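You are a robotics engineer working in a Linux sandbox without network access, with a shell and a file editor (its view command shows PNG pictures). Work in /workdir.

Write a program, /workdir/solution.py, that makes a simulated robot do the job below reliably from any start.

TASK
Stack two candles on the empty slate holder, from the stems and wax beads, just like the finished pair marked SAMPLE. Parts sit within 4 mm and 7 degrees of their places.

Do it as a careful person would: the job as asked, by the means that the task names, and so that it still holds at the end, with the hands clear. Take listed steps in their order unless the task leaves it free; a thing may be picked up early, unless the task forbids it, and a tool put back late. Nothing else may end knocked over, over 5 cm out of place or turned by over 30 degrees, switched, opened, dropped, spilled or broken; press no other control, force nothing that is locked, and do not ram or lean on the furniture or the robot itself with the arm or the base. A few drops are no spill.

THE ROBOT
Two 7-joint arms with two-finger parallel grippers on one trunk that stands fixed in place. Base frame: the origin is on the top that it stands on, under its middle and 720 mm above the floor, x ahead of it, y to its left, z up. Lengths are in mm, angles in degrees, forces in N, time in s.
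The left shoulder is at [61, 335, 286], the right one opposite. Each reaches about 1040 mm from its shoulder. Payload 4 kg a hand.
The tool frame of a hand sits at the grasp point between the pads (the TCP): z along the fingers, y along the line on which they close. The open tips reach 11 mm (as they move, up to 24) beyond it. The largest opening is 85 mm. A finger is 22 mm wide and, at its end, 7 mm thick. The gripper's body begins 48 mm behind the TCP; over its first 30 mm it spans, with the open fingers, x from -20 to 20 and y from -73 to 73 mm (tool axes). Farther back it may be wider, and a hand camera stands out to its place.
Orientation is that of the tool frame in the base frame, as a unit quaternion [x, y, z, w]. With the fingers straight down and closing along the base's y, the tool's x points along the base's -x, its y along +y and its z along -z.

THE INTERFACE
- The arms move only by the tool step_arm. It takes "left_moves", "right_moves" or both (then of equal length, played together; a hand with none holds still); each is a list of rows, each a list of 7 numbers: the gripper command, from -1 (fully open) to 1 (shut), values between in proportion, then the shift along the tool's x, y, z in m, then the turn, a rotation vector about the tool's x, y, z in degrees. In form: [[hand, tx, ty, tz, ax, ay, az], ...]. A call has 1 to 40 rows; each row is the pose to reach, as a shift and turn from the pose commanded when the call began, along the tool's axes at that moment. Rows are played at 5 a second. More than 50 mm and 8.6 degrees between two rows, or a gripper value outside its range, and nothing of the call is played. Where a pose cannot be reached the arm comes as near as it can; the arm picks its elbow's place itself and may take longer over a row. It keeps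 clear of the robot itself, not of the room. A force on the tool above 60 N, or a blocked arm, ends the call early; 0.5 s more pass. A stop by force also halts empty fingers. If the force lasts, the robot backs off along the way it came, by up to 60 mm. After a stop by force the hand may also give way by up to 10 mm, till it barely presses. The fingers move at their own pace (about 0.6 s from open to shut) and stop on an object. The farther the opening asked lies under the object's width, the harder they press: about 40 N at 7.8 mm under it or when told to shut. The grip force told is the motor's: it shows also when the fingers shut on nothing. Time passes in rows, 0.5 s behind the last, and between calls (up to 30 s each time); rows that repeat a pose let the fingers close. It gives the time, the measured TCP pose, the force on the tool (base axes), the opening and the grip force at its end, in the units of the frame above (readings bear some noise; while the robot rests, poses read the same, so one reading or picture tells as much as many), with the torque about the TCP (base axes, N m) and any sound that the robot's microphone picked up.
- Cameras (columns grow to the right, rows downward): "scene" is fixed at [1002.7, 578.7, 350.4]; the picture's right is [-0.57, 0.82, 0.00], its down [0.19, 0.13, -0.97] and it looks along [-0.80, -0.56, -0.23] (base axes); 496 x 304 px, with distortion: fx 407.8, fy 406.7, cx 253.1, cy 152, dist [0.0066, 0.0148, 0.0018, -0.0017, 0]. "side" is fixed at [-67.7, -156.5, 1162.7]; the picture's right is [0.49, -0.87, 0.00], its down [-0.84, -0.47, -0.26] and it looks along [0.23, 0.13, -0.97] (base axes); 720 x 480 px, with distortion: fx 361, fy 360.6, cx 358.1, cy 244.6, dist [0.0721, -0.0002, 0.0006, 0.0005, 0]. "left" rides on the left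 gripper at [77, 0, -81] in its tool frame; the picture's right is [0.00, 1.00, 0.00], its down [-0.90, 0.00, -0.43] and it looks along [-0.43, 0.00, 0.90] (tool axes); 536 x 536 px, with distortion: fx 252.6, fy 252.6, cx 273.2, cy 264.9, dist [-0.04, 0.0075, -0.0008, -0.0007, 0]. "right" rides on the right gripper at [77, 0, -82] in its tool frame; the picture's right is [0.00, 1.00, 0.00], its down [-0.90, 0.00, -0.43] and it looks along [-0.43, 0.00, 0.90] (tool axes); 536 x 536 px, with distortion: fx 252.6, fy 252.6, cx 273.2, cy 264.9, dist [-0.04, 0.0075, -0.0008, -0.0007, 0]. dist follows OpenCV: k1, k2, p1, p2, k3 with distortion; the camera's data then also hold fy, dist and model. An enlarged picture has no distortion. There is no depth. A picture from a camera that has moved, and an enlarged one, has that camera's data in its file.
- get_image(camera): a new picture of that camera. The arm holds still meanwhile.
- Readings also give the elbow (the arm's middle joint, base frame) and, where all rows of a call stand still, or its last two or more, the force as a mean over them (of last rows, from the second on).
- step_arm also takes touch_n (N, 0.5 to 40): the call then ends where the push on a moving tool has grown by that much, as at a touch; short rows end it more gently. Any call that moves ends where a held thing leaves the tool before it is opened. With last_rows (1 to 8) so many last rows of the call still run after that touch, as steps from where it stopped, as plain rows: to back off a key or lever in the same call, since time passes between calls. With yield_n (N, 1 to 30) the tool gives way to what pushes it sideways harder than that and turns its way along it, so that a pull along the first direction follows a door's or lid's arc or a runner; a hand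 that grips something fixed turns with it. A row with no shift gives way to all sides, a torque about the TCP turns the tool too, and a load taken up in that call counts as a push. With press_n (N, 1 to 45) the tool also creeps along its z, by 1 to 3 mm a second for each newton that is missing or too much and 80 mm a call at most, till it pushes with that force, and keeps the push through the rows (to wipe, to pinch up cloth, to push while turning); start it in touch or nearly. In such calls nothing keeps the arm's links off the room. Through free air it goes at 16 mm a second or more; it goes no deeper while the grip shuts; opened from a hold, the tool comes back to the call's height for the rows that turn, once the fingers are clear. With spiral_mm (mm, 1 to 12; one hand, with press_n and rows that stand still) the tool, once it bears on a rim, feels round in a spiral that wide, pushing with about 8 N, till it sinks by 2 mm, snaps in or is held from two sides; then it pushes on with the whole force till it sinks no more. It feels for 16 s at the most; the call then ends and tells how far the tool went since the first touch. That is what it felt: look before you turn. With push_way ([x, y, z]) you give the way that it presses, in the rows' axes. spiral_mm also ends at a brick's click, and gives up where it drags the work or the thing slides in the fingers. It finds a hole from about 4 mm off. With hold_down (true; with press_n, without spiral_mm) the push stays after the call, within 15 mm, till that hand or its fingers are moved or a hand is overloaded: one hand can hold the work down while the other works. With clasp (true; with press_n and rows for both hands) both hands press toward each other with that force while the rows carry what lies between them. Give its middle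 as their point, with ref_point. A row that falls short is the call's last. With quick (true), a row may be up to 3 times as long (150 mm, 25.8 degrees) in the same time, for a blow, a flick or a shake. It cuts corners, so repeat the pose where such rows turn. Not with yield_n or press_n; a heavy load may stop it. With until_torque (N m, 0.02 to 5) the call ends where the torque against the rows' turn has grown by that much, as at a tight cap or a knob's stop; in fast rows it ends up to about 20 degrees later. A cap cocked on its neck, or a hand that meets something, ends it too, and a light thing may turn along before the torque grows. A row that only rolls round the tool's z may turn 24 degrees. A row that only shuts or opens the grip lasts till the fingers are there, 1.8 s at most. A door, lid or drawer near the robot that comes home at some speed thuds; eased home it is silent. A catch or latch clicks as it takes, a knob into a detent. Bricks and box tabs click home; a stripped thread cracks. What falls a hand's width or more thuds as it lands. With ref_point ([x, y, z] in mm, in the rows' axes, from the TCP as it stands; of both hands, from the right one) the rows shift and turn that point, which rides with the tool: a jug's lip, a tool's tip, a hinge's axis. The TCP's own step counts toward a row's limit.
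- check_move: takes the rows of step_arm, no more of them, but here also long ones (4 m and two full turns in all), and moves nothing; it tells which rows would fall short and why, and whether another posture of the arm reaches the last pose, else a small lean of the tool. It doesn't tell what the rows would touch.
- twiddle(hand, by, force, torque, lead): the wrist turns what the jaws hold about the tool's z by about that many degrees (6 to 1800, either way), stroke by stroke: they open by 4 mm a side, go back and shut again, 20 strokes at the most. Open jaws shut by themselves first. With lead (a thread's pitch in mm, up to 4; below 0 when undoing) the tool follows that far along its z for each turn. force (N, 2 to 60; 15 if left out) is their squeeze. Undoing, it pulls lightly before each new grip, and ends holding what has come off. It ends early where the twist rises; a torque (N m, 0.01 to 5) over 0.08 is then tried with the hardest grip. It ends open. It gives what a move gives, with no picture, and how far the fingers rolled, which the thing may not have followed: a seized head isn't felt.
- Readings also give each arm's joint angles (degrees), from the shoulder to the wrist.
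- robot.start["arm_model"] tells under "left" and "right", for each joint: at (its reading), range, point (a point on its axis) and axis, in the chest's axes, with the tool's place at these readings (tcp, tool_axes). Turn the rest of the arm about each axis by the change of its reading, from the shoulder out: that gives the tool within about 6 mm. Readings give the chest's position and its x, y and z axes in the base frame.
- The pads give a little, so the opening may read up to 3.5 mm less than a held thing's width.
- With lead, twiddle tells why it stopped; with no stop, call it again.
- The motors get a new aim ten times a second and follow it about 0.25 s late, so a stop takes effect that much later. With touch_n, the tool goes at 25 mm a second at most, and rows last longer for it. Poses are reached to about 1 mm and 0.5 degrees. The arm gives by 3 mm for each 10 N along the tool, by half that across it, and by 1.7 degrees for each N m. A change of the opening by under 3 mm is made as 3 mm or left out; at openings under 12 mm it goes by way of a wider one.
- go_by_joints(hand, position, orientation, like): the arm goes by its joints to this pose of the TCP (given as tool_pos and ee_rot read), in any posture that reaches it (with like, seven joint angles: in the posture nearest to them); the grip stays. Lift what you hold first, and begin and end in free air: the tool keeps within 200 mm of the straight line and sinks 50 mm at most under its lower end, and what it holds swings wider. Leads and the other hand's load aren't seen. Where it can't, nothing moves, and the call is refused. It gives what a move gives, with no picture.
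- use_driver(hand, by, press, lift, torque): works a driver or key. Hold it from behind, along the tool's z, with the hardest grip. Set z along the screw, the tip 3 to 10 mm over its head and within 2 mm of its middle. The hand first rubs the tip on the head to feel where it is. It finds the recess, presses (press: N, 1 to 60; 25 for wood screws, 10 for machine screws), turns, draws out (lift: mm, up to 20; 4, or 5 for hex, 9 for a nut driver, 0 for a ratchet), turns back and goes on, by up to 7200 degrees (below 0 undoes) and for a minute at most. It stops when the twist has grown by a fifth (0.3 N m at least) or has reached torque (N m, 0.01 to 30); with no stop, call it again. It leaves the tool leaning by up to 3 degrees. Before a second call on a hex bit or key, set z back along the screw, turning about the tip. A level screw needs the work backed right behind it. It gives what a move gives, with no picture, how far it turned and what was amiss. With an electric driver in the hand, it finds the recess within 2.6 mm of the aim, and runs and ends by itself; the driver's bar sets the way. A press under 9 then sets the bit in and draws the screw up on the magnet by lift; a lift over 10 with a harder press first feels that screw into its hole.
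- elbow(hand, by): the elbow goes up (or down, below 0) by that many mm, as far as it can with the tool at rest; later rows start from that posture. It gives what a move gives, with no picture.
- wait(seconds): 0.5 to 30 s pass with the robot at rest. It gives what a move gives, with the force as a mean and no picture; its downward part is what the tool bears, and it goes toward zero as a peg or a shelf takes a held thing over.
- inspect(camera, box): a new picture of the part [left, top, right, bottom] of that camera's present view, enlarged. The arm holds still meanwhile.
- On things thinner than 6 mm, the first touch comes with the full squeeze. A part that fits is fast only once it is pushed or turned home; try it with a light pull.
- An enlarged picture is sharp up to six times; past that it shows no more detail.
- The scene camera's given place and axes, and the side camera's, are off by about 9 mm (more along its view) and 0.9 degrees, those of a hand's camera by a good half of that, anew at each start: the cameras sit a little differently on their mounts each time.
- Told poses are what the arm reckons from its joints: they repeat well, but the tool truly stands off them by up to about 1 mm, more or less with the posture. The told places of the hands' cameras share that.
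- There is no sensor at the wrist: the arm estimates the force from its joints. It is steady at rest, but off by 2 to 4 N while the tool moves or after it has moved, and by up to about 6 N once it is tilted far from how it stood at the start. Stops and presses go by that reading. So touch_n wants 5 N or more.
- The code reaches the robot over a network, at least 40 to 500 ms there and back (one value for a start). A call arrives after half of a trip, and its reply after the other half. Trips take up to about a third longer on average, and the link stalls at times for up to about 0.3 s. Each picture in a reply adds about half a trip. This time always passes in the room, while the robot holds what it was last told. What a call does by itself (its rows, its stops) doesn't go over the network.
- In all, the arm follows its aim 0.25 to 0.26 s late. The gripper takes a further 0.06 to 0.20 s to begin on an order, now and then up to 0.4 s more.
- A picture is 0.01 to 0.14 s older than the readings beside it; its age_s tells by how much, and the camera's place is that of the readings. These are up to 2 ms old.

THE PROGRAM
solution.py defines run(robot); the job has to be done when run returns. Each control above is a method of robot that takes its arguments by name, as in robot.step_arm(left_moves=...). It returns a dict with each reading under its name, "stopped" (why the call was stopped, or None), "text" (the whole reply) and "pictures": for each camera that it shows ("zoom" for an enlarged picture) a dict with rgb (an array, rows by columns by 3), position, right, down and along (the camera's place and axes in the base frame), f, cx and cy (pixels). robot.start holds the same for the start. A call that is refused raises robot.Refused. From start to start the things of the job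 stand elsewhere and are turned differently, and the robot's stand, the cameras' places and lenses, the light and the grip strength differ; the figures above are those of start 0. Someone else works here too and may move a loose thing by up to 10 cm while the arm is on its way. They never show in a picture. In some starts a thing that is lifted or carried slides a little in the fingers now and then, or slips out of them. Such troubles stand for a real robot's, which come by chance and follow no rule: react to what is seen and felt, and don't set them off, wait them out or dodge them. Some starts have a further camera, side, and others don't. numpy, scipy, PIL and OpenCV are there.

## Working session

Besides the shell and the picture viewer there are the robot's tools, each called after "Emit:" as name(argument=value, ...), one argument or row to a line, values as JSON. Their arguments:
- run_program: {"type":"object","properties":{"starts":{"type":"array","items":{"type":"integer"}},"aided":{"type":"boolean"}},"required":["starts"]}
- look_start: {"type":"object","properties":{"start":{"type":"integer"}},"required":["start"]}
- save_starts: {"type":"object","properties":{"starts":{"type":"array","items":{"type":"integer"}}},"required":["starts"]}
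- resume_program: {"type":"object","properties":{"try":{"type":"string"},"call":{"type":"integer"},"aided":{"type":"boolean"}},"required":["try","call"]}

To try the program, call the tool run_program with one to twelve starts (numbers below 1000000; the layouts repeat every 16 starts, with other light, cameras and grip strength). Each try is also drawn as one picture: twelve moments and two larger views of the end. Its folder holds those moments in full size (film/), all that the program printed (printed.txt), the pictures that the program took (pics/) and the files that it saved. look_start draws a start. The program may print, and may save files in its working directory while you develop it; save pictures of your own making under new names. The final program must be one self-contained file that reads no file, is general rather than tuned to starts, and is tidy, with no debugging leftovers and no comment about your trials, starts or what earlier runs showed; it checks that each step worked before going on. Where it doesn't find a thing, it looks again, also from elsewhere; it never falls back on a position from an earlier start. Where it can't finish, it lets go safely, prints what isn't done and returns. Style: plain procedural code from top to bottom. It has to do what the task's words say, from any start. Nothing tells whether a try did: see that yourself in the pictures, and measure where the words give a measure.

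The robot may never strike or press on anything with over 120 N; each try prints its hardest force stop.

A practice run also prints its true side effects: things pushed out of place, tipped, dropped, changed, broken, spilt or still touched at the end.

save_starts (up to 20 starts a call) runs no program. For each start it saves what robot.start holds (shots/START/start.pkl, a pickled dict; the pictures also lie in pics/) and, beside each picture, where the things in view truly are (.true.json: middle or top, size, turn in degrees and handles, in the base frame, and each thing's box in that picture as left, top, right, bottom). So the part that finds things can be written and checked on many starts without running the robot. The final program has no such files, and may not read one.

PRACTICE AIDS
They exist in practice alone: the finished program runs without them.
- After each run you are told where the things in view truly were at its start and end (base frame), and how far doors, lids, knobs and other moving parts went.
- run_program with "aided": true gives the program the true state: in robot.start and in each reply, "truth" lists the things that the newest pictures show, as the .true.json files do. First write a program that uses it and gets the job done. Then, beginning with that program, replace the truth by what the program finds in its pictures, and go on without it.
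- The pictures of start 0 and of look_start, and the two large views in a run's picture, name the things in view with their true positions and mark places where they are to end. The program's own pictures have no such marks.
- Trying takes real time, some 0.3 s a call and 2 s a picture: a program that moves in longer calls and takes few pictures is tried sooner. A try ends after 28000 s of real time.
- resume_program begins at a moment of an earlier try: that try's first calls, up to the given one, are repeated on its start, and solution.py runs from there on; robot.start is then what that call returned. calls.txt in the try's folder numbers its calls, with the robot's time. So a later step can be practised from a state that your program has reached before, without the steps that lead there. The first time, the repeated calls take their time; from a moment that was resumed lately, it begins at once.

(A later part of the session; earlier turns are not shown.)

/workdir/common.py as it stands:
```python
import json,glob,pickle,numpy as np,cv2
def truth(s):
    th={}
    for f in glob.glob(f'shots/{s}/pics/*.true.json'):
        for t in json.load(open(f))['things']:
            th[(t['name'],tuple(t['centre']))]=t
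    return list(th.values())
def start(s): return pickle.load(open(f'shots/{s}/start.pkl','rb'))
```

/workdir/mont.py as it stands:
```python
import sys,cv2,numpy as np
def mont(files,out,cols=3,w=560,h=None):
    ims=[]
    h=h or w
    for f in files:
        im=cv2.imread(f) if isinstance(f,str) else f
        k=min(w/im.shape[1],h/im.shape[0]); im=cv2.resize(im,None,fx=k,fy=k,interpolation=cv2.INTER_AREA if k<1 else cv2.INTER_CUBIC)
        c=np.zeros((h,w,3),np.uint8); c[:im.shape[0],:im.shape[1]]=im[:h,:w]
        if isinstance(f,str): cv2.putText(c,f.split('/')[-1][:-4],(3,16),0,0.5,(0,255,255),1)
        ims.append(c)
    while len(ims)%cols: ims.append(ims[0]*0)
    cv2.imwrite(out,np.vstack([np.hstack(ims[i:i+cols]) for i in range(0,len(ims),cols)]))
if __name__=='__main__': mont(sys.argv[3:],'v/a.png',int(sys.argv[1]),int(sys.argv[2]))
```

```bash
cd /workdir && cat src/30_see.py; cat devhooks.py stemhook.py drophook.py rl.py ev.py
```

```text
# ---------------------------------------------------------------- pictures

def make_view(job, hand, picture):
    """A picture without distortion or colour cast, with its camera's data."""
    rgb = np.asarray(picture["rgb"], np.float32) / 255
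    if "dist" in picture:
        lens = np.array([[picture["f"], 0, picture["cx"]], [0, picture["fy"], picture["cy"]], [0, 0, 1]])
        square = np.array([[picture["f"], 0, picture["cx"]], [0, picture["f"], picture["cy"]], [0, 0, 1]])
        maps = cv2.initUndistortRectifyMap(lens, np.array(picture["dist"], float), None, square, rgb.shape[1::-1], cv2.CV_32FC1)
        rgb = cv2.remap(rgb, *maps, cv2.INTER_CUBIC, borderMode=cv2.BORDER_REPLICATE).clip(0, 1)
        hue, strength, value = cv2.split(cv2.cvtColor(cv2.blur(rgb, (5, 5)), cv2.COLOR_RGB2HSV))
        table = (abs(hue - 120) < 45) & (abs(strength - 0.18) < 0.11) & (value > 0.3)
        if table.mean() > 0.03:
            job["gain"][hand] = TABLE_COLOUR / np.median(rgb[table], 0)
    rgb = np.minimum(rgb * job["gain"][hand], job["gain"][hand].min()).astype(np.float32)
    view = dict(hand=hand, f=picture["f"], middle=np.array([picture["cx"], picture["cy"]]), slack=0.0, maps={},
                told=(np.array(picture["position"], float), np.column_stack([picture[key] for key in ("right", "down", "along")])),
                hsv=cv2.cvtColor(cv2.GaussianBlur(rgb, (0, 0), 0.8), cv2.COLOR_RGB2HSV),
                lab=cv2.GaussianBlur(cv2.cvtColor(rgb / 1.5, cv2.COLOR_RGB2Lab), (0, 0), 0.6))
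    set_mount(view, job["mount_error"][hand])
    view["free"] = np.ones(rgb.shape[:2], np.float32)
    p, R = tool_pose(job, hand)
    return behind(view, [p + part @ R.T for part in hand_parts(opening_of(job, hand))])


def behind(view, bodies):
    """The view without what these convex bodies cover."""
    free = view["free"].copy()
    for corners in bodies:
        cv2.fillConvexPoly(free, cv2.convexHull(project(view, corners).clip(-9999, 9999).astype(np.int32)), 0)
    return dict(view, free=free)


def body_of(thing, spare=0.0):
    """Points all round a bead or a stem."""
    profile = [(radius + spare, z + np.sign(z) * spare) for radius, z in PROFILES[thing["kind"]]]
    return thing["centre"] + revolved(profile) @ thing["axes"].T


def take_view(job, hand):
    return make_view(job, hand, call(job, "get_image", camera=hand)["pictures"][hand])


def take_zoom(job, view, points):
    """An enlarged picture of the part of a view that holds the points."""
    pixels, size = project(view, points), len(view["free"]) - 1
    pixels = pixels.clip(0, size)
    half = np.clip(np.ptp(pixels, axis=0).max() / 2 + 8, 45, size / 2)
    middle = np.clip((pixels.min(0) + pixels.max(0)) / 2, half, size - half)
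    reply = call(job, "inspect", camera=view["hand"], box=[int(x) for x in (*(middle - half), *(middle + half))])
    return make_view(job, view["hand"], reply["pictures"]["zoom"])


def hand_parts(opening):
    """The parts of the hand that its camera sees, as corners of convex bodies."""
    gap, tip = opening / 2, tip_reach(opening)
    pad = box(12, 4.5, tip - 39, tip + 1) + [0, gap + 3.5, 0]
    bone = np.vstack([box(9, 5, tip - 39, tip - 14) + [0, gap + 9, 0], box(15, 9, tip - 50, tip - 36) + [0, gap + 15, 0]])
    link = np.vstack([box(21, 18, tip - 50, tip - 43) + [0, gap + 14, 0], box(24, 34, -100, -85) + [0, 41, 0]])
    return [part * [1, side, 1] for part in (pad, bone, link) for side in (-1, 1)] + [box(25, 40, -100, -48)]


def set_mount(view, error):
    """Corrects the told camera by the mount's error: a shift and a rotation vector in the camera's axes."""
    eye, axes = view["told"]
    view["eye"], view["axes"] = eye + axes @ error[:3], axes @ Rotation.from_rotvec(error[3:], degrees=True).as_matrix()


def project(view, points):
    local = (points - view["eye"]) @ view["axes"]
    return view["middle"] + view["f"] * local[..., :2] / np.maximum(local[..., 2:], 1)


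def cast(view, pixel, z):
    """The point at a height that a pixel shows."""
    way = view["axes"] @ np.append((pixel - view["middle"]) / view["f"], 1)
    return view["eye"] + way * (z - view["eye"][2]) / min(way[2], -0.05)


def sample(image, pixels):
    """The image at rows of pixels; zero outside of it."""
    return cv2.remap(image, np.clip(pixels, -9, 9999).astype(np.float32), None, cv2.INTER_LINEAR)


def likeness(view, colour):
    """For each pixel, from 0 to 1, how well it fits a colour of the palette."""
    if colour not in view["maps"]:
        hue, strength, value = cv2.split(view["hsv"])
        hues, strengths, values = PALETTE[colour]
        off_hue = abs((hue - np.mean(hues) + 180) % 360 - 180) - (hues[1] - hues[0]) / 2
        off = [off_hue * np.clip(strength - 0.05, 0, 0.25) / 2]
        off += [np.maximum(low - x, x - high) / 0.08 for x, (low, high) in ((strength, strengths), (value, values))]
        view["maps"][colour] = (1 - np.maximum.reduce(off)).clip(0, 1).astype(np.float32)
    return view["maps"][colour]


# ---------------------------------------------------------------- fitting shapes to edges

def ring(radius, z, count=48, x=0.0):
    """Points and tangents of a level circle."""
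    angles = np.arange(count) * 2 * np.pi / count
    cos, sin, zero = np.cos(angles), np.sin(angles), np.zeros(count)
    return np.column_stack([x + radius * cos, radius * sin, zero + z, -sin, cos, zero])


def revolved(profile):
    return np.vstack([ring(1.0014 * radius, z)[:, :3] for radius, z in profile])


def box(long, wide, bottom, top):
    return np.array([[x, y, z] for x in (-long, long) for y in (-wide, wide) for z in (bottom, top)], float)


def outline(points, eye, count):
    """Evenly spread points and tangents on the outline of a convex body, as seen from the eye."""
    local = (points - eye) @ frame_of(unit(eye - points.mean(0)))
    flat = local[:, :2] / np.maximum(-local[:, 2:], 1) * 1000
    hull = cv2.convexHull(flat.astype(np.float32), returnPoints=False)[:, 0]
    loop = np.append(hull, hull[0])
    way = np.append(0, np.cumsum(norm(np.diff(flat[loop], axis=0)) + 1e-9))
    at = (np.arange(count) + 0.5) / count * way[-1]
    k = np.searchsorted(way, at) - 1
    along = points[loop[k + 1]] - points[loop[k]]
    return np.hstack([points[loop[k]] + along * ((at - way[k]) / (way[k + 1] - way[k]))[:, None], unit(along)])


def contours(thing, eye, fine):
    """The edges that a thing shows to an eye in its own frame, in groups: points with tangents, and colour if an outline."""
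    if thing["kind"] == "board":
        return [(outline(box(*BOARD, 0, BOARD_TOP), eye, 120), "board")]
    if thing["kind"] == "holder":
        groups = [(outline(box(SLATE[0] - 0.3, SLATE[1] - 0.3, 1, SLATE_TOP - 1), eye, 110), "slate")]
        for x, parts in zip((-SOCKET_X, SOCKET_X), thing["stacks"]):
            radii = [SOCKET_RADIUS, 6.0][:max(2 - len(parts), 0)]
            groups += [(np.vstack([ring(radius, SOCKET_TOP, 24, x) for radius in radii]), None)] if radii else []
        return groups
    if thing["kind"] == "stem":
        body = [(radius, max(z, thing["hidden"] - STEM_LENGTH / 2)) for radius, z in PROFILES["stem"]]
        sides, tip = outline(revolved(body), eye, 90), np.vstack([ring(*body[-1], 16), ring(*WICK[-1], 10)])
        if thing["hidden"]:
            return [(sides, "cream")] + [(tip, None)] * int(fine)
        lying, foot = bearing(thing) == "lying", outline(revolved(body[:3]), eye, 120)
        tip = outline(revolved(WICK), eye, 24) if lying or eye[2] < STEM_LENGTH / 2 + 10 else tip
        ends = np.vstack([tip, foot[foot[:, 2] < body[1][1] + 0.1]])
        return [(sides, "pale cream" if lying else "shaded cream"), (ends, None)]
    profile, up = PROFILES[thing["kind"]], np.sign(eye[2])
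    groups = [(outline(revolved(profile), eye, 72), thing["name"])]
    profile = profile[::-1] if up > 0 else profile
    z, rim = profile[0][1], profile[int(thing["kind"] == "disc")]
    if abs(eye[2] - z) > 0.3 * norm(eye) and not fine:
        groups.append((ring(BORE, z, 28), None))
    elif abs(eye[2] - z) > 0.3 * norm(eye):
        face = [ring(BORE + 1, z, 28), ring(BORE, z - up, 28)] + [ring(*rim, 36)] * (thing["kind"] != "saucer")
        far = ring(BORE, up - z, 40)
        crossing = far[:, :2] + (eye[:2] - far[:, :2]) * 2 * (z - up) / (eye[2] - far[0, 2])
        far = far[norm(crossing) < BORE - 0.5]
        groups += [(np.vstack(face), None)] + [(far, None)] * (len(far) > 8)
    return groups


def find_edges(view, pixels, normals, free, colour, reach):
    """Along each normal: the way in pixels to the edge that best agrees with the others, and its contrast."""
    half = round(3.5 * reach) + 4
    steps = np.arange(-half - 5, half + 6) / 2
    lines = pixels[:, None] + normals[:, None] * steps[:, None]
    lab = sum(sample(view["lab"], lines + normals[:, None, ::-1] * [k, -k]) for k in (-1, 0, 1)) / 3
    contrast = norm(lab[:, 6:-4] - lab[:, 4:-6] + lab[:, 7:-3] - lab[:, 3:-7]) / 2
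    peak = (contrast >= np.roll(contrast, 1, 1)) & (contrast > np.roll(contrast, -1, 1))
    worth = (peak * contrast ** 2 / (contrast ** 2 + 6) * (1 + contrast / 60) * free[:, None]).astype(np.float32)
    if colour:
        like = sample(likeness(view, colour), lines)
        worth *= 0.4 + np.maximum(like[:, :-10] - like[:, 10:], 0)
    grid = np.linspace(-1, 1, 11)
    shifts = np.stack(np.meshgrid(grid, grid, [-0.3, -0.15, 0, 0.15, 0.3]), -1).reshape(-1, 3)
    expected = 2 * reach * (shifts[:, :2] @ normals.T + shifts[:, 2:]) + half
    blur, rows = max(0.35 * reach, 1.2), np.arange(len(pixels))
    spread = cv2.GaussianBlur(worth, (0, 1), blur)
    votes = spread[rows, expected.round().astype(int)].sum(1) * (1 - 0.12 * (shifts ** 2 @ [1, 1, 8]))
    near = worth * np.exp(-((np.arange(2 * half + 1) - expected[votes.argmax(), :, None]) / (2 * blur)) ** 2)
    k = near[:, 1:-1].argmax(1) + 1
    before, top, after = (contrast[rows, k + i] for i in (-1, 0, 1))
    way = (k - half + np.clip(0.5 * (after - before) / np.maximum(2 * top - before - after, 1e-6), -0.5, 0.5)) / 2
    return way, top * (near[rows, k] > 0.01)


def fit(views, thing, freedom, reach, pivot=0.0):
    """The thing, moved till its contours lie on edges, with the share of them that do.

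    Freedom is how far it may be off along x, y, z (mm) and about them (degrees); reach is how far edges are sought (mm).
    The fit also allows for edges that bleed, and for views that are off by their slack (mm)."""
    freedom = np.array([*freedom, 0.4, 0.8, *np.repeat([view["slack"] for view in views], 2)])
    thing, moved = dict(thing), np.zeros(len(freedom))
    for span in np.append(np.geomspace(reach, 0.4, 6), 0.4):
        centre, axes = thing["centre"], thing["axes"]
        hinge, rows, found = centre + axes[:, 2] * pivot, [], ([], [])
        for k, view in enumerate(views):
            scale = view["f"] / max((centre - view["eye"]) @ view["axes"][:, 2], 40)
            width, slip = np.clip(span * scale, 1.6, 30), scale * np.eye(2 * len(views))[2 * k:2 * k + 2]
            view = dict(view, middle=view["middle"] + slip @ (moved * freedom)[8:])
            for edge, colour in contours(thing, (view["eye"] - centre) @ axes, scale > 2.6):
                at, inner = centre + edge[:, :3] @ axes.T, int(colour is None)
                pixels, local = project(view, at), (at - view["eye"]) @ view["axes"]
                normals = unit(project(view, at + 0.1 * edge[:, 3:] @ axes.T) - pixels)[:, ::-1] * [-1, 1]
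                free = sample(view["free"], pixels[None])[0] > 0.99
                way, contrast = find_edges(view, pixels + normals * (moved * freedom)[6 + inner], normals, free, colour, width)
                pull = np.column_stack([normals, -(normals * local[:, :2]).sum(1) / local[:, 2]]) @ view["axes"].T
                pull *= view["f"] / local[:, 2:]
                bleed = np.tile(np.eye(2)[inner], (len(at), 1))
                change = np.column_stack([pull, np.radians(np.cross(at - hinge, pull)), bleed, normals @ slip, way]) / width
                rows.append(np.column_stack([change, np.clip((contrast - 0.5) / 2, 0, 1)]))
                found[inner].append(np.where(free, (contrast > 1.2) & (abs(way) < max(0.9, 0.25 * scale)), np.nan))
        rows, step = np.vstack(rows), 0 * moved
        J, way = rows[:, :-2] * freedom, rows[:, -2]
        for spread in (2.0, 1.0, 0.6, 0.4, 0.4):
            weight = 4 * rows[:, -1] / (1 + ((way - J @ step) / spread) ** 2) ** 2
            step = np.linalg.solve((J.T * weight) @ J + np.eye(len(step)), (J.T * weight) @ way - moved)
        moved += step
        spin = Rotation.from_rotvec((step * freedom)[3:6], degrees=True).as_matrix()
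        thing.update(centre=hinge + spin @ (centre - hinge) + (step * freedom)[:3], axes=spin @ axes)
    outer, inner = (np.concatenate(flags + [[]]) for flags in found)
    shares = [np.nanmean(flags) for flags in (outer, inner) if np.isfinite(flags).sum() > 9] or [0.0]
    coloured, free = sum(colour_share(view, thing) for view in views)
    return dict(thing, seen=np.isfinite(outer).mean(), outer=shares[0], inner=shares[-1], colour=coloured / max(free, 1))


# ---- development hooks (not part of the final program)
import pickle, time, copy
_LOG = None
def _fmt(a):
    if isinstance(a, dict) and "centre" in a:
        t = [x for x in _TRUTH if x["name"].startswith("wax stem" if a["kind"] == "stem" else a["name"])]
        t = min(t, key=lambda x: norm(np.array(x["centre"]) - a["centre"])) if t else None
        return "<%s t%.1f%s %s>" % (np.round(a["centre"], 1).tolist(), tilt_of(a), " err%s t%d" % (np.round(a["centre"] - t["centre"], 1).tolist(), t["tilt"]) if t else "",
                                     "/".join("%.2f" % a[k] for k in ("seen", "outer", "inner", "colour") if k in a))
    if isinstance(a, np.ndarray): return str(np.round(a, 1).tolist())
    if isinstance(a, float): return "%.1f" % a
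    return str(a)[:110]
_TRUTH = []; _N = [0, 0, 0.0]
def trace(*a):
    with open("trace.txt", "a") as f: print("[%d|%d|%.0f]" % tuple(_N), *map(_fmt, a), file=f)
_call = call
def call(job, name, **arguments):
    global _LOG, _TRUTH
    _N[0] += 1
    reply = _call(job, name, **arguments)
    _N[2] = job["now"]["time_s"]
    if name in ("get_image", "inspect"):
        _LOG = _LOG or open("log.pkl", "wb")
        pic = dict(reply["pictures"]["zoom" if name == "inspect" else arguments["camera"]]); pic["rgb"] = cv2.imencode(".png", np.asarray(pic["rgb"]))[1]
        _TRUTH = reply.get("truth") or (_TRUTH if name == "inspect" else [])
        state = {k: v for k, v in job.items() if k not in ("robot", "bare")}; state["now"] = {k: v for k, v in job["now"].items() if k not in ("pictures", "truth")}
        pickle.dump(dict(name=name, hand=arguments["camera"], pic=pic, truth=_TRUTH, job=state, call=_N[0]), _LOG); _LOG.flush(); _N[1] += 1
    return reply

_run = run
def run(robot):
    _run(robot)
    T = {}
    for cam in ("scene",):
        for t in robot.get_image(camera=cam).get("truth") or []: T[(t["name"], tuple(t["centre"]))] = t
    H = [t for t in T.values() if "holder" in t["name"]]
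    if H:
        S = np.array(H[0]["centre"][:2]) + np.outer([-58, 58], turn(UP, H[0]["yaw"])[:2, 0])
        parts = [t for t in T.values() if "wax" in t["name"]]
        print("TRUTH n", len(parts), "worst off %.1f" % max(norm(S - t["centre"][:2]).min() for t in parts), "tilt", max(t["tilt"] for t in parts), "z", sorted(int(t["centre"][2]) for t in parts))


_next = next_parts
def next_parts(job): return [x for x in _next(job) if x[0] in STEMS]
_lower = lower_onto; _M = []
def lower_onto(job, hand, entry, seat, drop):
    if seat["name"] == "second stem" and not _M:
        _M.append(1); entry = entry + turn(UP, job["random"].random() * 360)[:, 0] * MISS[int(job["now"]["time_s"] * 10) % len(MISS)]; trace("forced miss", entry - sockets_of(job["holder"]))
    r = _lower(job, hand, entry, seat, drop); trace("   force", job["now"][hand + "_grip_force"]); return r
MISS = [6]

# ---- dev: parts are dropped on purpose
_call2 = call
_RNG = np.random.default_rng(); _DROPS = {}; _DROP_P = 0.35; _DROP_MAX = 1
def call(job, name, **a):
    hand = a.get("hand"); held = name == "go_by_joints" and job["held"][hand]
    if held and gripping(job, hand) and _DROPS.get(held["name"], 0) < _DROP_MAX:
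        _DROPS[held["name"]] = _DROPS.get(held["name"], 0) + 1
        if _RNG.random() < (0.8 if held["kind"] == "stem" else _DROP_P):
            q0, q1, f = joints(job, hand), np.array(a["like"]), _RNG.uniform(0.15, 0.75)
            q = q0 + (q1 - q0) * f
            P, R = forward(job["arms"][hand], np.array([q, q + (q1 - q0) * 0.02]))[:2]
            _call2(job, name, hand=hand, position=P[0].tolist(), like=q.tolist(), orientation=Rotation.from_matrix(R[0]).as_quat().tolist())
            way = unit(P[1] - P[0]) @ R[0] * _RNG.uniform(0.006, 0.016); spin = unit(_RNG.normal(size=3)) * 8
            g = job["grip"][hand]
            _call2(job, "step_arm", **{hand + "_moves": [[g - 0.3 * (k > 1), *(way * k), *(spin * k)] for k in (1, 2, 3, 4, 4, 4, 4)] })
            _call2(job, "step_arm", **{hand + "_moves": [[g, 0, 0, 0, 0, 0, 0]] * 3})
            trace("! dropped on purpose", held["name"], tool_pose(job, hand)[0])
    return _call2(job, name, **a)
exec(open('/workdir/vis.py').read())
def readlog(r,upto=10**9):
    L=[]
    with open(glob.glob(f'/workdir/runs/{r}*/log.pkl')[0],'rb') as f:
        while len(L)<=upto:
            try: L.append(pickle.load(f))
            except EOFError: break
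    return L
def rgb(l): return cv2.imdecode(l['pic']['rgb'],1)
def view_of(l): return make_view(l['job'],l['hand'],dict(l['pic'],rgb=rgb(l)))
def show(L,idx,cols=4,w=440):
    ims=[]
    for i in idx:
        im=rgb(L[i])[...,::-1].copy(); cv2.putText(im,'%d call %d'%(i,L[i]['call']),(4,20),0,0.7,(0,255,255),2); ims.append(im)
    mont(ims,'/workdir/v/a.png',cols,w)
if __name__=='__main__' and sys.argv[0].endswith('rl.py'):
    idx=[i for a in sys.argv[2:] for i in (range(int(a.split('-')[0]),int(a.split('-')[1])+1) if '-' in a else [int(a)])]
    show(readlog(sys.argv[1],max(idx)),idx,4 if len(idx)>6 or len(idx)==4 else min(3,len(idx)),400)
import sys,glob,re,os
for d in sorted(glob.glob(f'/workdir/runs/{sys.argv[1]}*')):
    if not os.path.exists(d+'/trace.txt'): continue
    out=[]
    for l in open(d+'/trace.txt'):
        l=l.rstrip(); odd=any(k in l for k in ('moved','refused','off course','measured None','in hand None','stem None','check None','!'))
        for m in re.finditer(r't([\d.]+) err\[([^\]]*)\] t(\d+)',l):
            e=[float(x) for x in m[2].split(',')]
            if (e[0]**2+e[1]**2)**.5>2.8 or abs(e[2])>3 or abs(float(m[1])-int(m[3]))>3.5: odd=True
        m=re.search(r'lowered (\S+)',l)
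        if m and not -3<float(m[1])<7: odd=True
        if 'down' in l and 'stopped' in l: odd=True
        m=re.search(r'held ([\d.]+)',l)
        if m and float(m[1])<6: odd=True
        if odd: out.append(l[:215])
    print('==',os.path.basename(d),len(out)); print('\n'.join(out[:int(sys.argv[2]) if len(sys.argv)>2 else 12]))
```

```bash
cd /workdir && cat src/40_plan.py; cat runs/038_start5/trace.txt
```

```text
# ---------------------------------------------------------------- what stands where

def carried_by(thing, p, R):
    """A thing of the tool's frame in the base frame."""
    return dict(thing, centre=p + R @ thing["centre"], axes=R @ thing["axes"])


def seen_from(thing, p, R):
    """A thing of the base frame in the tool's frame."""
    return carried_by(thing, -R.T @ p, R.T)


def end_of(thing, side):
    """The middle of a thing's foot (-1) or top (1)."""
    return thing["centre"] + thing["axes"][:, 2] * side * SIZES[thing["kind"]][1] / 2


def tilt_of(thing):
    return angle_between(thing["axes"][:, 2], UP)


def heading_of(way):
    return np.degrees(np.arctan2(way[1], way[0]))


def seated(holder, k, names):
    """The last of these parts in its place on a socket, where the first is the stem."""
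    place = sockets_of(holder)[k]
    if len(names) == 1:
        hidden = SOCKET_TOP - SOCKET_FLOOR + stack_height(holder["stacks"][k][1:])
        return new_thing(names[0], "stem", place, SOCKET_FLOOR + STEM_LENGTH / 2, hidden=hidden)
    return new_thing(names[-1], KINDS[names[-1]], place, SOCKET_TOP + stack_height(names[1:-1]) + stack_height(names[-1:]) / 2)


def candle_parts(holder, k):
    names = holder["stacks"][k]
    return [seated(holder, k, names[:count + 1]) for count in range(len(names))]


def thing_balls(thing):
    """A bead or stem as balls, in the frame that it is given in."""
    radius, height = SIZES[thing["kind"]]
    ball = min(radius, height / 2)
    middles = np.outer(np.linspace(-67, 67, 12), UP) if thing["kind"] == "stem" else ring(radius - ball, 0, 8)[:, :3]
    return np.column_stack([thing["centre"] + middles @ thing["axes"].T, np.full(len(middles), ball + 1)])


def thing_block(thing, spare=0.0):
    radius, height = SIZES[thing["kind"]]
    (x, y, z), axis = thing["centre"], thing["axes"][:, 2]
    half_high = height / 2 * abs(axis[2]) + radius * norm(axis[:2])
    return [x, y, heading_of(axis), height / 2 * norm(axis[:2]), 0, radius + spare, z - half_high, z + half_high]


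def slab_block(slab, half, top):
    return [*slab["centre"][:2], heading_of(slab["axes"][:, 0]), *half, 0, 0, top]


def over(slab, half, places, margin=0.0):
    return (abs((places[..., :2] - slab["centre"][:2]) @ slab["axes"][:2, :2]) + margin < half).all(-1)


def obstacles(job, without=()):
    """All known things as blocks, but for those named."""
    blocks, holder = list(job["fixtures"]), job["holder"]
    for board in job["boards"]:
        blocks += [slab_block(carried_by(block, board["centre"], board["axes"]), (18, 18), BLOCK_TOP) for block in board["blocks"]]
    if holder:
        blocks += [slab_block(holder, SLATE, SLATE_TOP)]
        blocks += [[*socket[:2], 0, 0, 0, SOCKET_RADIUS, 0, SOCKET_TOP] for socket in sockets_of(holder)]
        parts = candle_parts(holder, 0) + candle_parts(holder, 1)
        blocks += [thing_block(part, STEM_PLAY if part["kind"] == "stem" else 2) for part in parts if part["name"] not in without]
    return blocks + [thing_block(thing) for name, thing in job["things"].items() if name not in without]


def ground(job):
    """The table, the slate and the boards, which finger tips may come very close to."""
    slabs = [slab_block(job["holder"], SLATE, SLATE_TOP + 2)] + [slab_block(board, BOARD, BOARD_TOP) for board in job["boards"]]
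    return [[0, 0, 0, 3000, 3000, 0, -50, 0]] + slabs


# ---------------------------------------------------------------- planning grasps, placings and views

def quality(own, things):
    """1 for ample room, 0 for the least that will do, below 0 for too little."""
    return np.minimum(np.minimum((own - 7) / 20, (things - 2) / 9), 1)


def rooms_along(job, hand, ways, R, balls, blocks):
    """Postures at the start of each way (its index and the joint angles), and the room they have up to each of its places."""
    arm = job["arms"][hand]
    index, start = postures(arm, ways[:, 0], R)
    room = np.full((len(index), ways.shape[1]), -9.0)
    rods = arm_rods(job, other(hand), parked(job, other(hand)))
    blocks = [block for block in blocks if norm(block[:2] - ways[0, -1, :2]) < 420 + block[3]]
    alive, q, least = np.arange(len(index)), start, np.ones(len(index))
    for k in range(ways.shape[1]):
        if not len(alive):
            break
        q, good = follow(arm, q, ways[index[alive], k], R[index[alive]], 3 if k else 0)
        least = np.minimum.reduce([least, quality(*gaps(arm, q, balls, blocks, rods)), 0.6 + joint_room(arm, q) / 10])
        good &= least > 0
        alive, q, least = alive[good], q[good], least[good]
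        room[alive, k] = least
    return index, start, room


def effort(job, hand, q, start=None):
    """A small cost for long ways and strained postures."""
    start = joints(job, hand) if start is None else start
    strain = (abs(q[..., 2]) + abs(q[..., 4])) / 1200 + np.maximum(abs(q[..., 0]) - 100, 0) / 150
    return norm((q - start) * JOINT_WEIGHT) / 900 + strain


def bearing(thing):
    return "lying" if tilt_of(thing) > 35 else "stem" if thing["kind"] == "stem" else "bead"


def ways_up(thing):
    """The thing, and the same with its other end for its top where that is just as good."""
    either = thing["kind"] not in ("stem", "cone") and tilt_of(thing) > 55
    return [thing] + [dict(thing, axes=thing["axes"] * [1, -1, -1])] * int(either)


def grasp_points(thing, lean):
    """Where a thing's middle may lie in the tool frame: for each spot on it a list with the firmest hold first."""
    kind = thing["kind"]
    radius, height = SIZES[kind]
    axes, tip = hand_axes(0.0, lean), tip_reach(2 * radius)
    corner = np.array([-np.sign(lean) * 7.5, 0, tip - 3.5])
    if kind == "stem" and bearing(thing) == "lying":
        across = np.sign(lean) * axes[0]
        return np.array([[corner * [-1, 1, 1] - across * depth - axes[2] * spot for depth in (5, 2.5, 1, 0, -2, -5)] for spot in (45, 25, 0)])
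    if kind == "stem":
        return np.array([[[0, 0, tip - depth] - axes[2] * 42 for depth in (13, 7, 3.5)]])
    if abs(lean) > 90:
        return np.array([[[0, 0, tip - depth] + axes[2] * 8 * (kind == "cone") for depth in (11, 7, 4)]])
    levels = {"cone": [1.0, 2.5], "ball": [2.5, 5, 8], "drum": [2.5, 5, 8]}.get(kind, [1.5, 3.5, 6])
    ahead = np.sign(lean) * np.interp(abs(lean), [0, 20, 45, 60], [7.5, 3, 0, -2])
    return np.array([[corner + axes.T @ [ahead, 0, height / 2 - level - 3.5] for level in levels]])


def plan_grasp(job, hand, thing, lean, near=None):
    """The best grasp of a thing at this lean from its axis, if asked one near a given grasp; or None."""
    width = 2 * SIZES[thing["kind"]][0]
    opening = width + (20 if bearing(thing) == "stem" else 13)
    points = grasp_points(thing, lean)
    spot, heading = (a.ravel() for a in np.meshgrid(np.arange(len(points)), np.arange(0, 360, 10.0)))
    R = frame_of(thing["axes"][:, 2]) @ hand_axes(heading, np.full(len(spot), lean))
    hold = np.full(len(R), -1)
    for k in reversed(range(points.shape[1])):
        p = thing["centre"] - np.einsum("nij,nj->ni", R, points[spot, k])
        hold[np.minimum(*(gap_to_blocks(placed(hand_balls(w), p, R), ground(job)) for w in (opening, width))) > 0.4] = k
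    if near is not None:
        hold[(np.degrees(Rotation.from_matrix(near["R"].T @ R).magnitude()) > 16) | (spot != near["spot"])] = -1
    R, spot, hold = R[hold >= 0], spot[hold >= 0], hold[hold >= 0]
    if not len(R):
        return None
    p = thing["centre"] - np.einsum("nij,nj->ni", R, points[spot, hold])
    ways = p[:, None] + np.outer([75, 50, 25, 10, 0], UP)
    index, start, room = rooms_along(job, hand, ways, R, hand_balls(opening), obstacles(job, [thing["name"]]))
    if not len(index) or room[:, -1].max() < 0:
        return None
    swing = abs(start[:, 0] - heading_of(job["holder"]["centre"] - job["arms"][hand]["point"][0]))
    worth = room[:, -1] - 0.2 * (hold + spot)[index] - effort(job, hand, start) - np.maximum(swing - 100, 0) / 150
    k = worth.argmax()
    i = index[k]
    return dict(hand=hand, lean=lean, spot=spot[i], start=ways[i, 0], end=p[i], R=R[i], posture=start[k], opening=opening,
                thing=thing, held=seen_from(thing, p[i], R[i]), room=room[k, -1], worth=worth[k])


def plan_placing(job, hand, held, place, rise, aside, without=(), stem=None, posture=None):
    """The best way to lower a held thing upright to a place, from this much higher up and aside; or None.

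    Along a stem it may be let go a little above its place, where the hand has no room to go on."""
    R = turn(UP, np.arange(0, 360, 7.5)) @ held["axes"].T
    p = place - R @ held["centre"]
    drops = [24.0, 12.0, 6.0, 0.0] if stem else [0.0]
    rises = np.array([rise, *np.linspace(rise, drops[0], 4)[:-1], *drops])
    ways = p[:, None] + np.outer(rises, UP)
    ways[:, 0] -= aside * unit(R[:, :, 0] * [1, 1, 0])
    balls = hand_balls(2 * SIZES[held["kind"]][0] + 12)
    index, start, room = rooms_along(job, hand, ways, R, balls, obstacles(job, without))
    if stem:
        touching = gap_to_blocks(placed(balls, ways[0], R[:1]), [thing_block(stem)]) < 3
        room[:, np.cumsum(touching) > 0] = -9
    worth = np.where((room > 0) & (rises <= drops[0]), room - rises / 50 - effort(job, hand, start, posture)[:, None], -9)
    if not len(index) or worth.max() == -9:
        return None
    k, end = np.unravel_index(worth.argmax(), worth.shape)
    return dict(start=ways[index[k], 0], end=ways[index[k], end], R=R[index[k]], posture=start[k], drop=rises[end], room=room[k, end], worth=worth[k, end])


def plan_seating(job, hand, held, k, posture=None):
    """The best way to bring a held part to its place on a socket, starting where the camera sees past it."""
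    names = job["holder"]["stacks"][k]
    seat = seated(job["holder"], k, names + [held["name"]])
    if not names:
        return plan_placing(job, hand, held, seat["centre"], SOCKET_TOP - SOCKET_FLOOR + 22, 22, posture=posture)
    rise, stem = CANDLE_TOP + 14 - end_of(seat, -1)[2], seated(job["holder"], k, names[:1])
    return plan_placing(job, hand, held, seat["centre"], rise, 55, names, stem, posture)


def route_cost(job, grasp, placing):
    """The cost of carrying a part from a grasp to a placing; without a clear path it is endless."""
    hand, balls = grasp["hand"], np.vstack([hand_balls(grasp["opening"]), thing_balls(grasp["held"])])
    path = find_path(job, hand, grasp["posture"], placing["posture"], balls, parked(job, other(hand)), True)
    return np.inf if path is None else min(carrying_cost(job["arms"][hand], path[None])[0] / 1000, 1)


def plan_transfer(job, name, k):
    """The best grasp from which a part can be seated on a socket, or None."""
    best, most = None, -9
    for rank, lean in enumerate(LEANS[bearing(job["things"][name])]):
        for grasp in [plan_grasp(job, hand, thing, lean) for hand in HANDS for thing in ways_up(job["things"][name])]:
            placing = grasp and plan_seating(job, grasp["hand"], grasp["held"], k, grasp["posture"])
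            if placing:
                worth = min(grasp["room"], placing["room"]) - placing["drop"] / 30 + (grasp["worth"] + placing["worth"]) / 2 - rank / 12
                worth -= route_cost(job, grasp, placing) if worth > most else 0
                best, most = (grasp, worth) if worth > most else (best, most)
        if most > 1.1:
            break
    return best


def plan_view(job, hand, target, distance, heading, slant):
    """The worth of the best posture with a free view of the target from about this heading and slant, and the posture."""
    arm, (mount, mount_axes) = job["arms"][hand], job["mounts"][hand]
    sight = mount_axes @ unit([0, -0.12, 1])
    turns, slants = (a.ravel() for a in np.meshgrid(np.arange(-180, 180, 15.0), [-16.0, -8, 0, 8, 16]))
    R = hand_axes(heading + turns, slant + slants - np.degrees(np.arctan2(sight[0], sight[2])))
    eye = target - R @ sight * distance
    index, q = postures(arm, eye - R @ mount, R)
    if not len(index):
        return -9, None
    rods = arm_rods(job, other(hand), parked(job, other(hand)))
    own, things = gaps(arm, q, carried_balls(job, hand), obstacles(job), rods)
    line = target + (eye[index] - target)[:, None] * np.linspace(0.1, 1, 14)[:, None]
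    line = np.concatenate([line, np.zeros(line.shape[:2] + (1,))], 2)
    points = forward(arm, q)[2]
    in_sight = np.minimum(gap_to_frame(line), gap_to_rod(line, points[:, 1], points[:, 3], 50))
    worth = np.minimum(in_sight, 60) / 100 - abs(turns[index]) / 120 - abs(slants[index]) / 50 - effort(job, hand, q)
    worth[(np.minimum(own, things) < 33) | (in_sight < 12) | (joint_room(arm, q) < 4) | (abs(q[:, 0]) > 115)] = -9
    return worth.max(), q[worth.argmax()]
[45|13|158] first stem right 20 room 1.00 measured <[307.1, 175.7, 79.2] t0.1 err[0.1, -1.3, 0.2] t0 1.00/0.78/0.73/0.72>
[47|13|163]    down [0.3, 0.3, 0.0] None
[48|13|166]    weak 10.0 0.3
[51|13|172]    held 9.6 force 1.4 asked 9.2
[55|15|182]    in hand <[81.8, -144.5, 128.4] t0.5 err[-0.2, 0.5, -0.6] t0 1.00/0.71/0.95/1.00> socket [65.5, -158.6, 34.0] True drop 0.0
[59|17|189]    pushed [0.2, 0.1, 0.3] <[65.2, -158.4, 87.5] t0.1 err[0.2, 0.6, -1.5] t1 1.00/0.46/0.88/1.00>
[59|17|189]    force 2.5
[59|17|189]    lowered -1.5 None
[62|18|194]    check <[65.8, -158.5, 89.0] t1.5 err[-0.2, -0.5, -0.0] t1 1.00/0.89/0.89/1.00>
[68|20|205] second stem right 20 room 1.00 measured <[-179.8, -303.1, 79.2] t0.1 err[0.2, 0.9, 0.2] t0 1.00/0.98/0.38/1.00>
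[70|20|211]    down [-0.1, -0.3, 0.3] None
[72|20|216]    held 9.6 force 2.1 asked 9.2
[77|22|224]    in hand <[159.3, -57.8, 127.3] t0.3 err[0.3, 1.2, -0.7] t0 1.00/0.69/0.92/1.00> socket [142.1, -71.1, 34.0] True drop 0.0
[77|22|224] forced miss [[80.0, 92.1, 0.0], [3.6, 4.8, 0.0]]
[81|24|233]    pushed [0.0, 0.0, 0.0] <[141.9, -71.1, 86.4] t0.1 err[-0.1, -0.1, -20.6] t4 1.00/0.69/0.92/1.00>
[81|24|233]    force 3.0
[81|24|233]    lowered -2.6 None
[84|25|237]    check None
[94|26|267]    check None
[102|27|293]    check None
[104|28|298]    check None
[123|35|345] ! examined <[202.5, -207.5, 10.0] t90.0 err[0.5, 3.5, 5.0] t90 > <[201.6, -211.0, 5.1] t90.0 err[-0.4, -0.0, 0.1] t90 1.00/0.97/0.83/1.00>
[132|37|371] second stem left -70 room 0.74 measured <[201.8, -211.6, 5.1] t89.7 err[-0.2, -0.6, 0.1] t90 0.49/1.00/1.00/0.99>
[134|37|376]    down [0.2, -0.8, 1.1] None
[135|37|379]    weak 9.2 1.8
[137|37|382]    weak 9.6 0.0
[139|37|386]    weak 9.2 1.0
[141|37|390]    weak 9.2 0.0
[144|37|396]    held 9.2 force 1.8 asked 9.2
[148|39|403]    in hand None socket [141.6, -71.2, 34.0] False drop 0.0
[156|43|426]    in hand None socket [141.4, -71.9, 34.0] False drop 0.0
[158|45|426]    in hand None socket [141.4, -71.9, 34.0] False drop 0.0
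[160|45|436] ! lost second stem [169.7, -74.4, 86.3] None
[160|45|436]    force 0.1
[160|45|436]    lowered -3.1 None
[162|46|438]    check <[135.0, -69.1, 88.8] t5.0 err[9.0, -2.1, -0.2] t4 0.63/0.89/0.89/0.70>
```

```bash
cd /workdir && cat vis.py && python rl.py 038_start5 14 15 16 21 22 23 && cp v/a.png v/b.png && python rl.py 038_start5 35-45
```

```text
import sys,time,pickle,glob,os
for f in sorted(glob.glob('/workdir/src/[0-8]*.py')): exec(compile(open(f).read(),f,'exec'))
from common import *
from mont import mont
np.set_printoptions(suppress=True,linewidth=200,precision=2)
def trace(*a): print(*a)
def vjob(): return dict(gain=dict(left=np.ones(3),right=np.ones(3)),mount_error=dict(left=np.zeros(6),right=np.zeros(6)))
def load(s,job=None):
    job=job or vjob(); L=pickle.load(open(glob.glob(f'/workdir/runs/01[1-9]_start{s}/log.pkl')[0],'rb')); V=[]
    for l in L:
        job['now']=l['now']; v=make_view(job,l['hand'],l['full']); v['truth']=l['truth']; V.append(v)
    return job,V
def bgr(v):
    return (cv2.cvtColor(v['lab'],cv2.COLOR_Lab2BGR)*1.5*255).clip(0,255).astype(np.uint8)
def bead(n,c,axis=UP): return dict(name=n,kind=KINDS[n],centre=np.array(c,float),axes=frame_of(axis))
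def tilt(f): return float(angle_between(f['axes'][:,2],UP))
def crop(v,fits,size=40,out=240,text='',at=None):
    fits=fits if isinstance(fits,list) else [fits]; at=fits[0]['centre'] if at is None else at
    c=project(v,at); w=size*v['f']/((at-v['eye'])@v['axes'][:,2]); k=out/2/w
    M=np.array([[k,0,out/2-k*c[0]],[0,k,out/2-k*c[1]]]); im=cv2.warpAffine((bgr(v)*(0.8+0.2*v['free'][...,None])).astype(np.uint8),M,(out,out),flags=cv2.INTER_CUBIC)
    for f in fits:
      for e,colour in contours(f,(v['eye']-f['centre'])@f['axes'],v['f']/((f['centre']-v['eye'])@v['axes'][:,2])>2.6):
        for p in project(v,f['centre']+e[:,:3]@f['axes'].T):
            q=(M@[*p,1]*16).astype(int); cv2.circle(im,q,9,(255,0,255) if f['name'] not in('purple','pink') else (0,255,255),-1,cv2.LINE_AA,4)
    cv2.putText(im,text,(2,12),0,0.42,(255,255,255),1); return im
def load_aided(r):
    job=vjob(); L=pickle.load(open(f'/workdir/runs/{r}/log.pkl','rb'))
    for l in L:
        c=l['full']; A=np.column_stack([c['right'],c['down'],c['along']])
        import dev
        R=A@dev.CAM_R.T; n=l['name']; w=10 if 'stem' in n else 2*SIZES[KINDS[n]][0]
        job['now']={l['hand']+'_tool_pos':c['position']-R@dev.CAM_P,l['hand']+'_ee_rot':Rotation.from_matrix(R).as_quat(),l['hand']+'_opening':w+(0 if l['tag'] in('held','above','lost') else 13)}
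        l['v']=make_view(job,l['hand'],c); l['z']=make_view(job,l['hand'],l['zoom'])
    return L
def truths(V):
    T={}
    for v in V:
        for t in v['truth']: T[t['name'].split()[0] if 'stem' not in t['name'] else 'stem%d'%(t['centre'][0]>0)]=t
    return T
```

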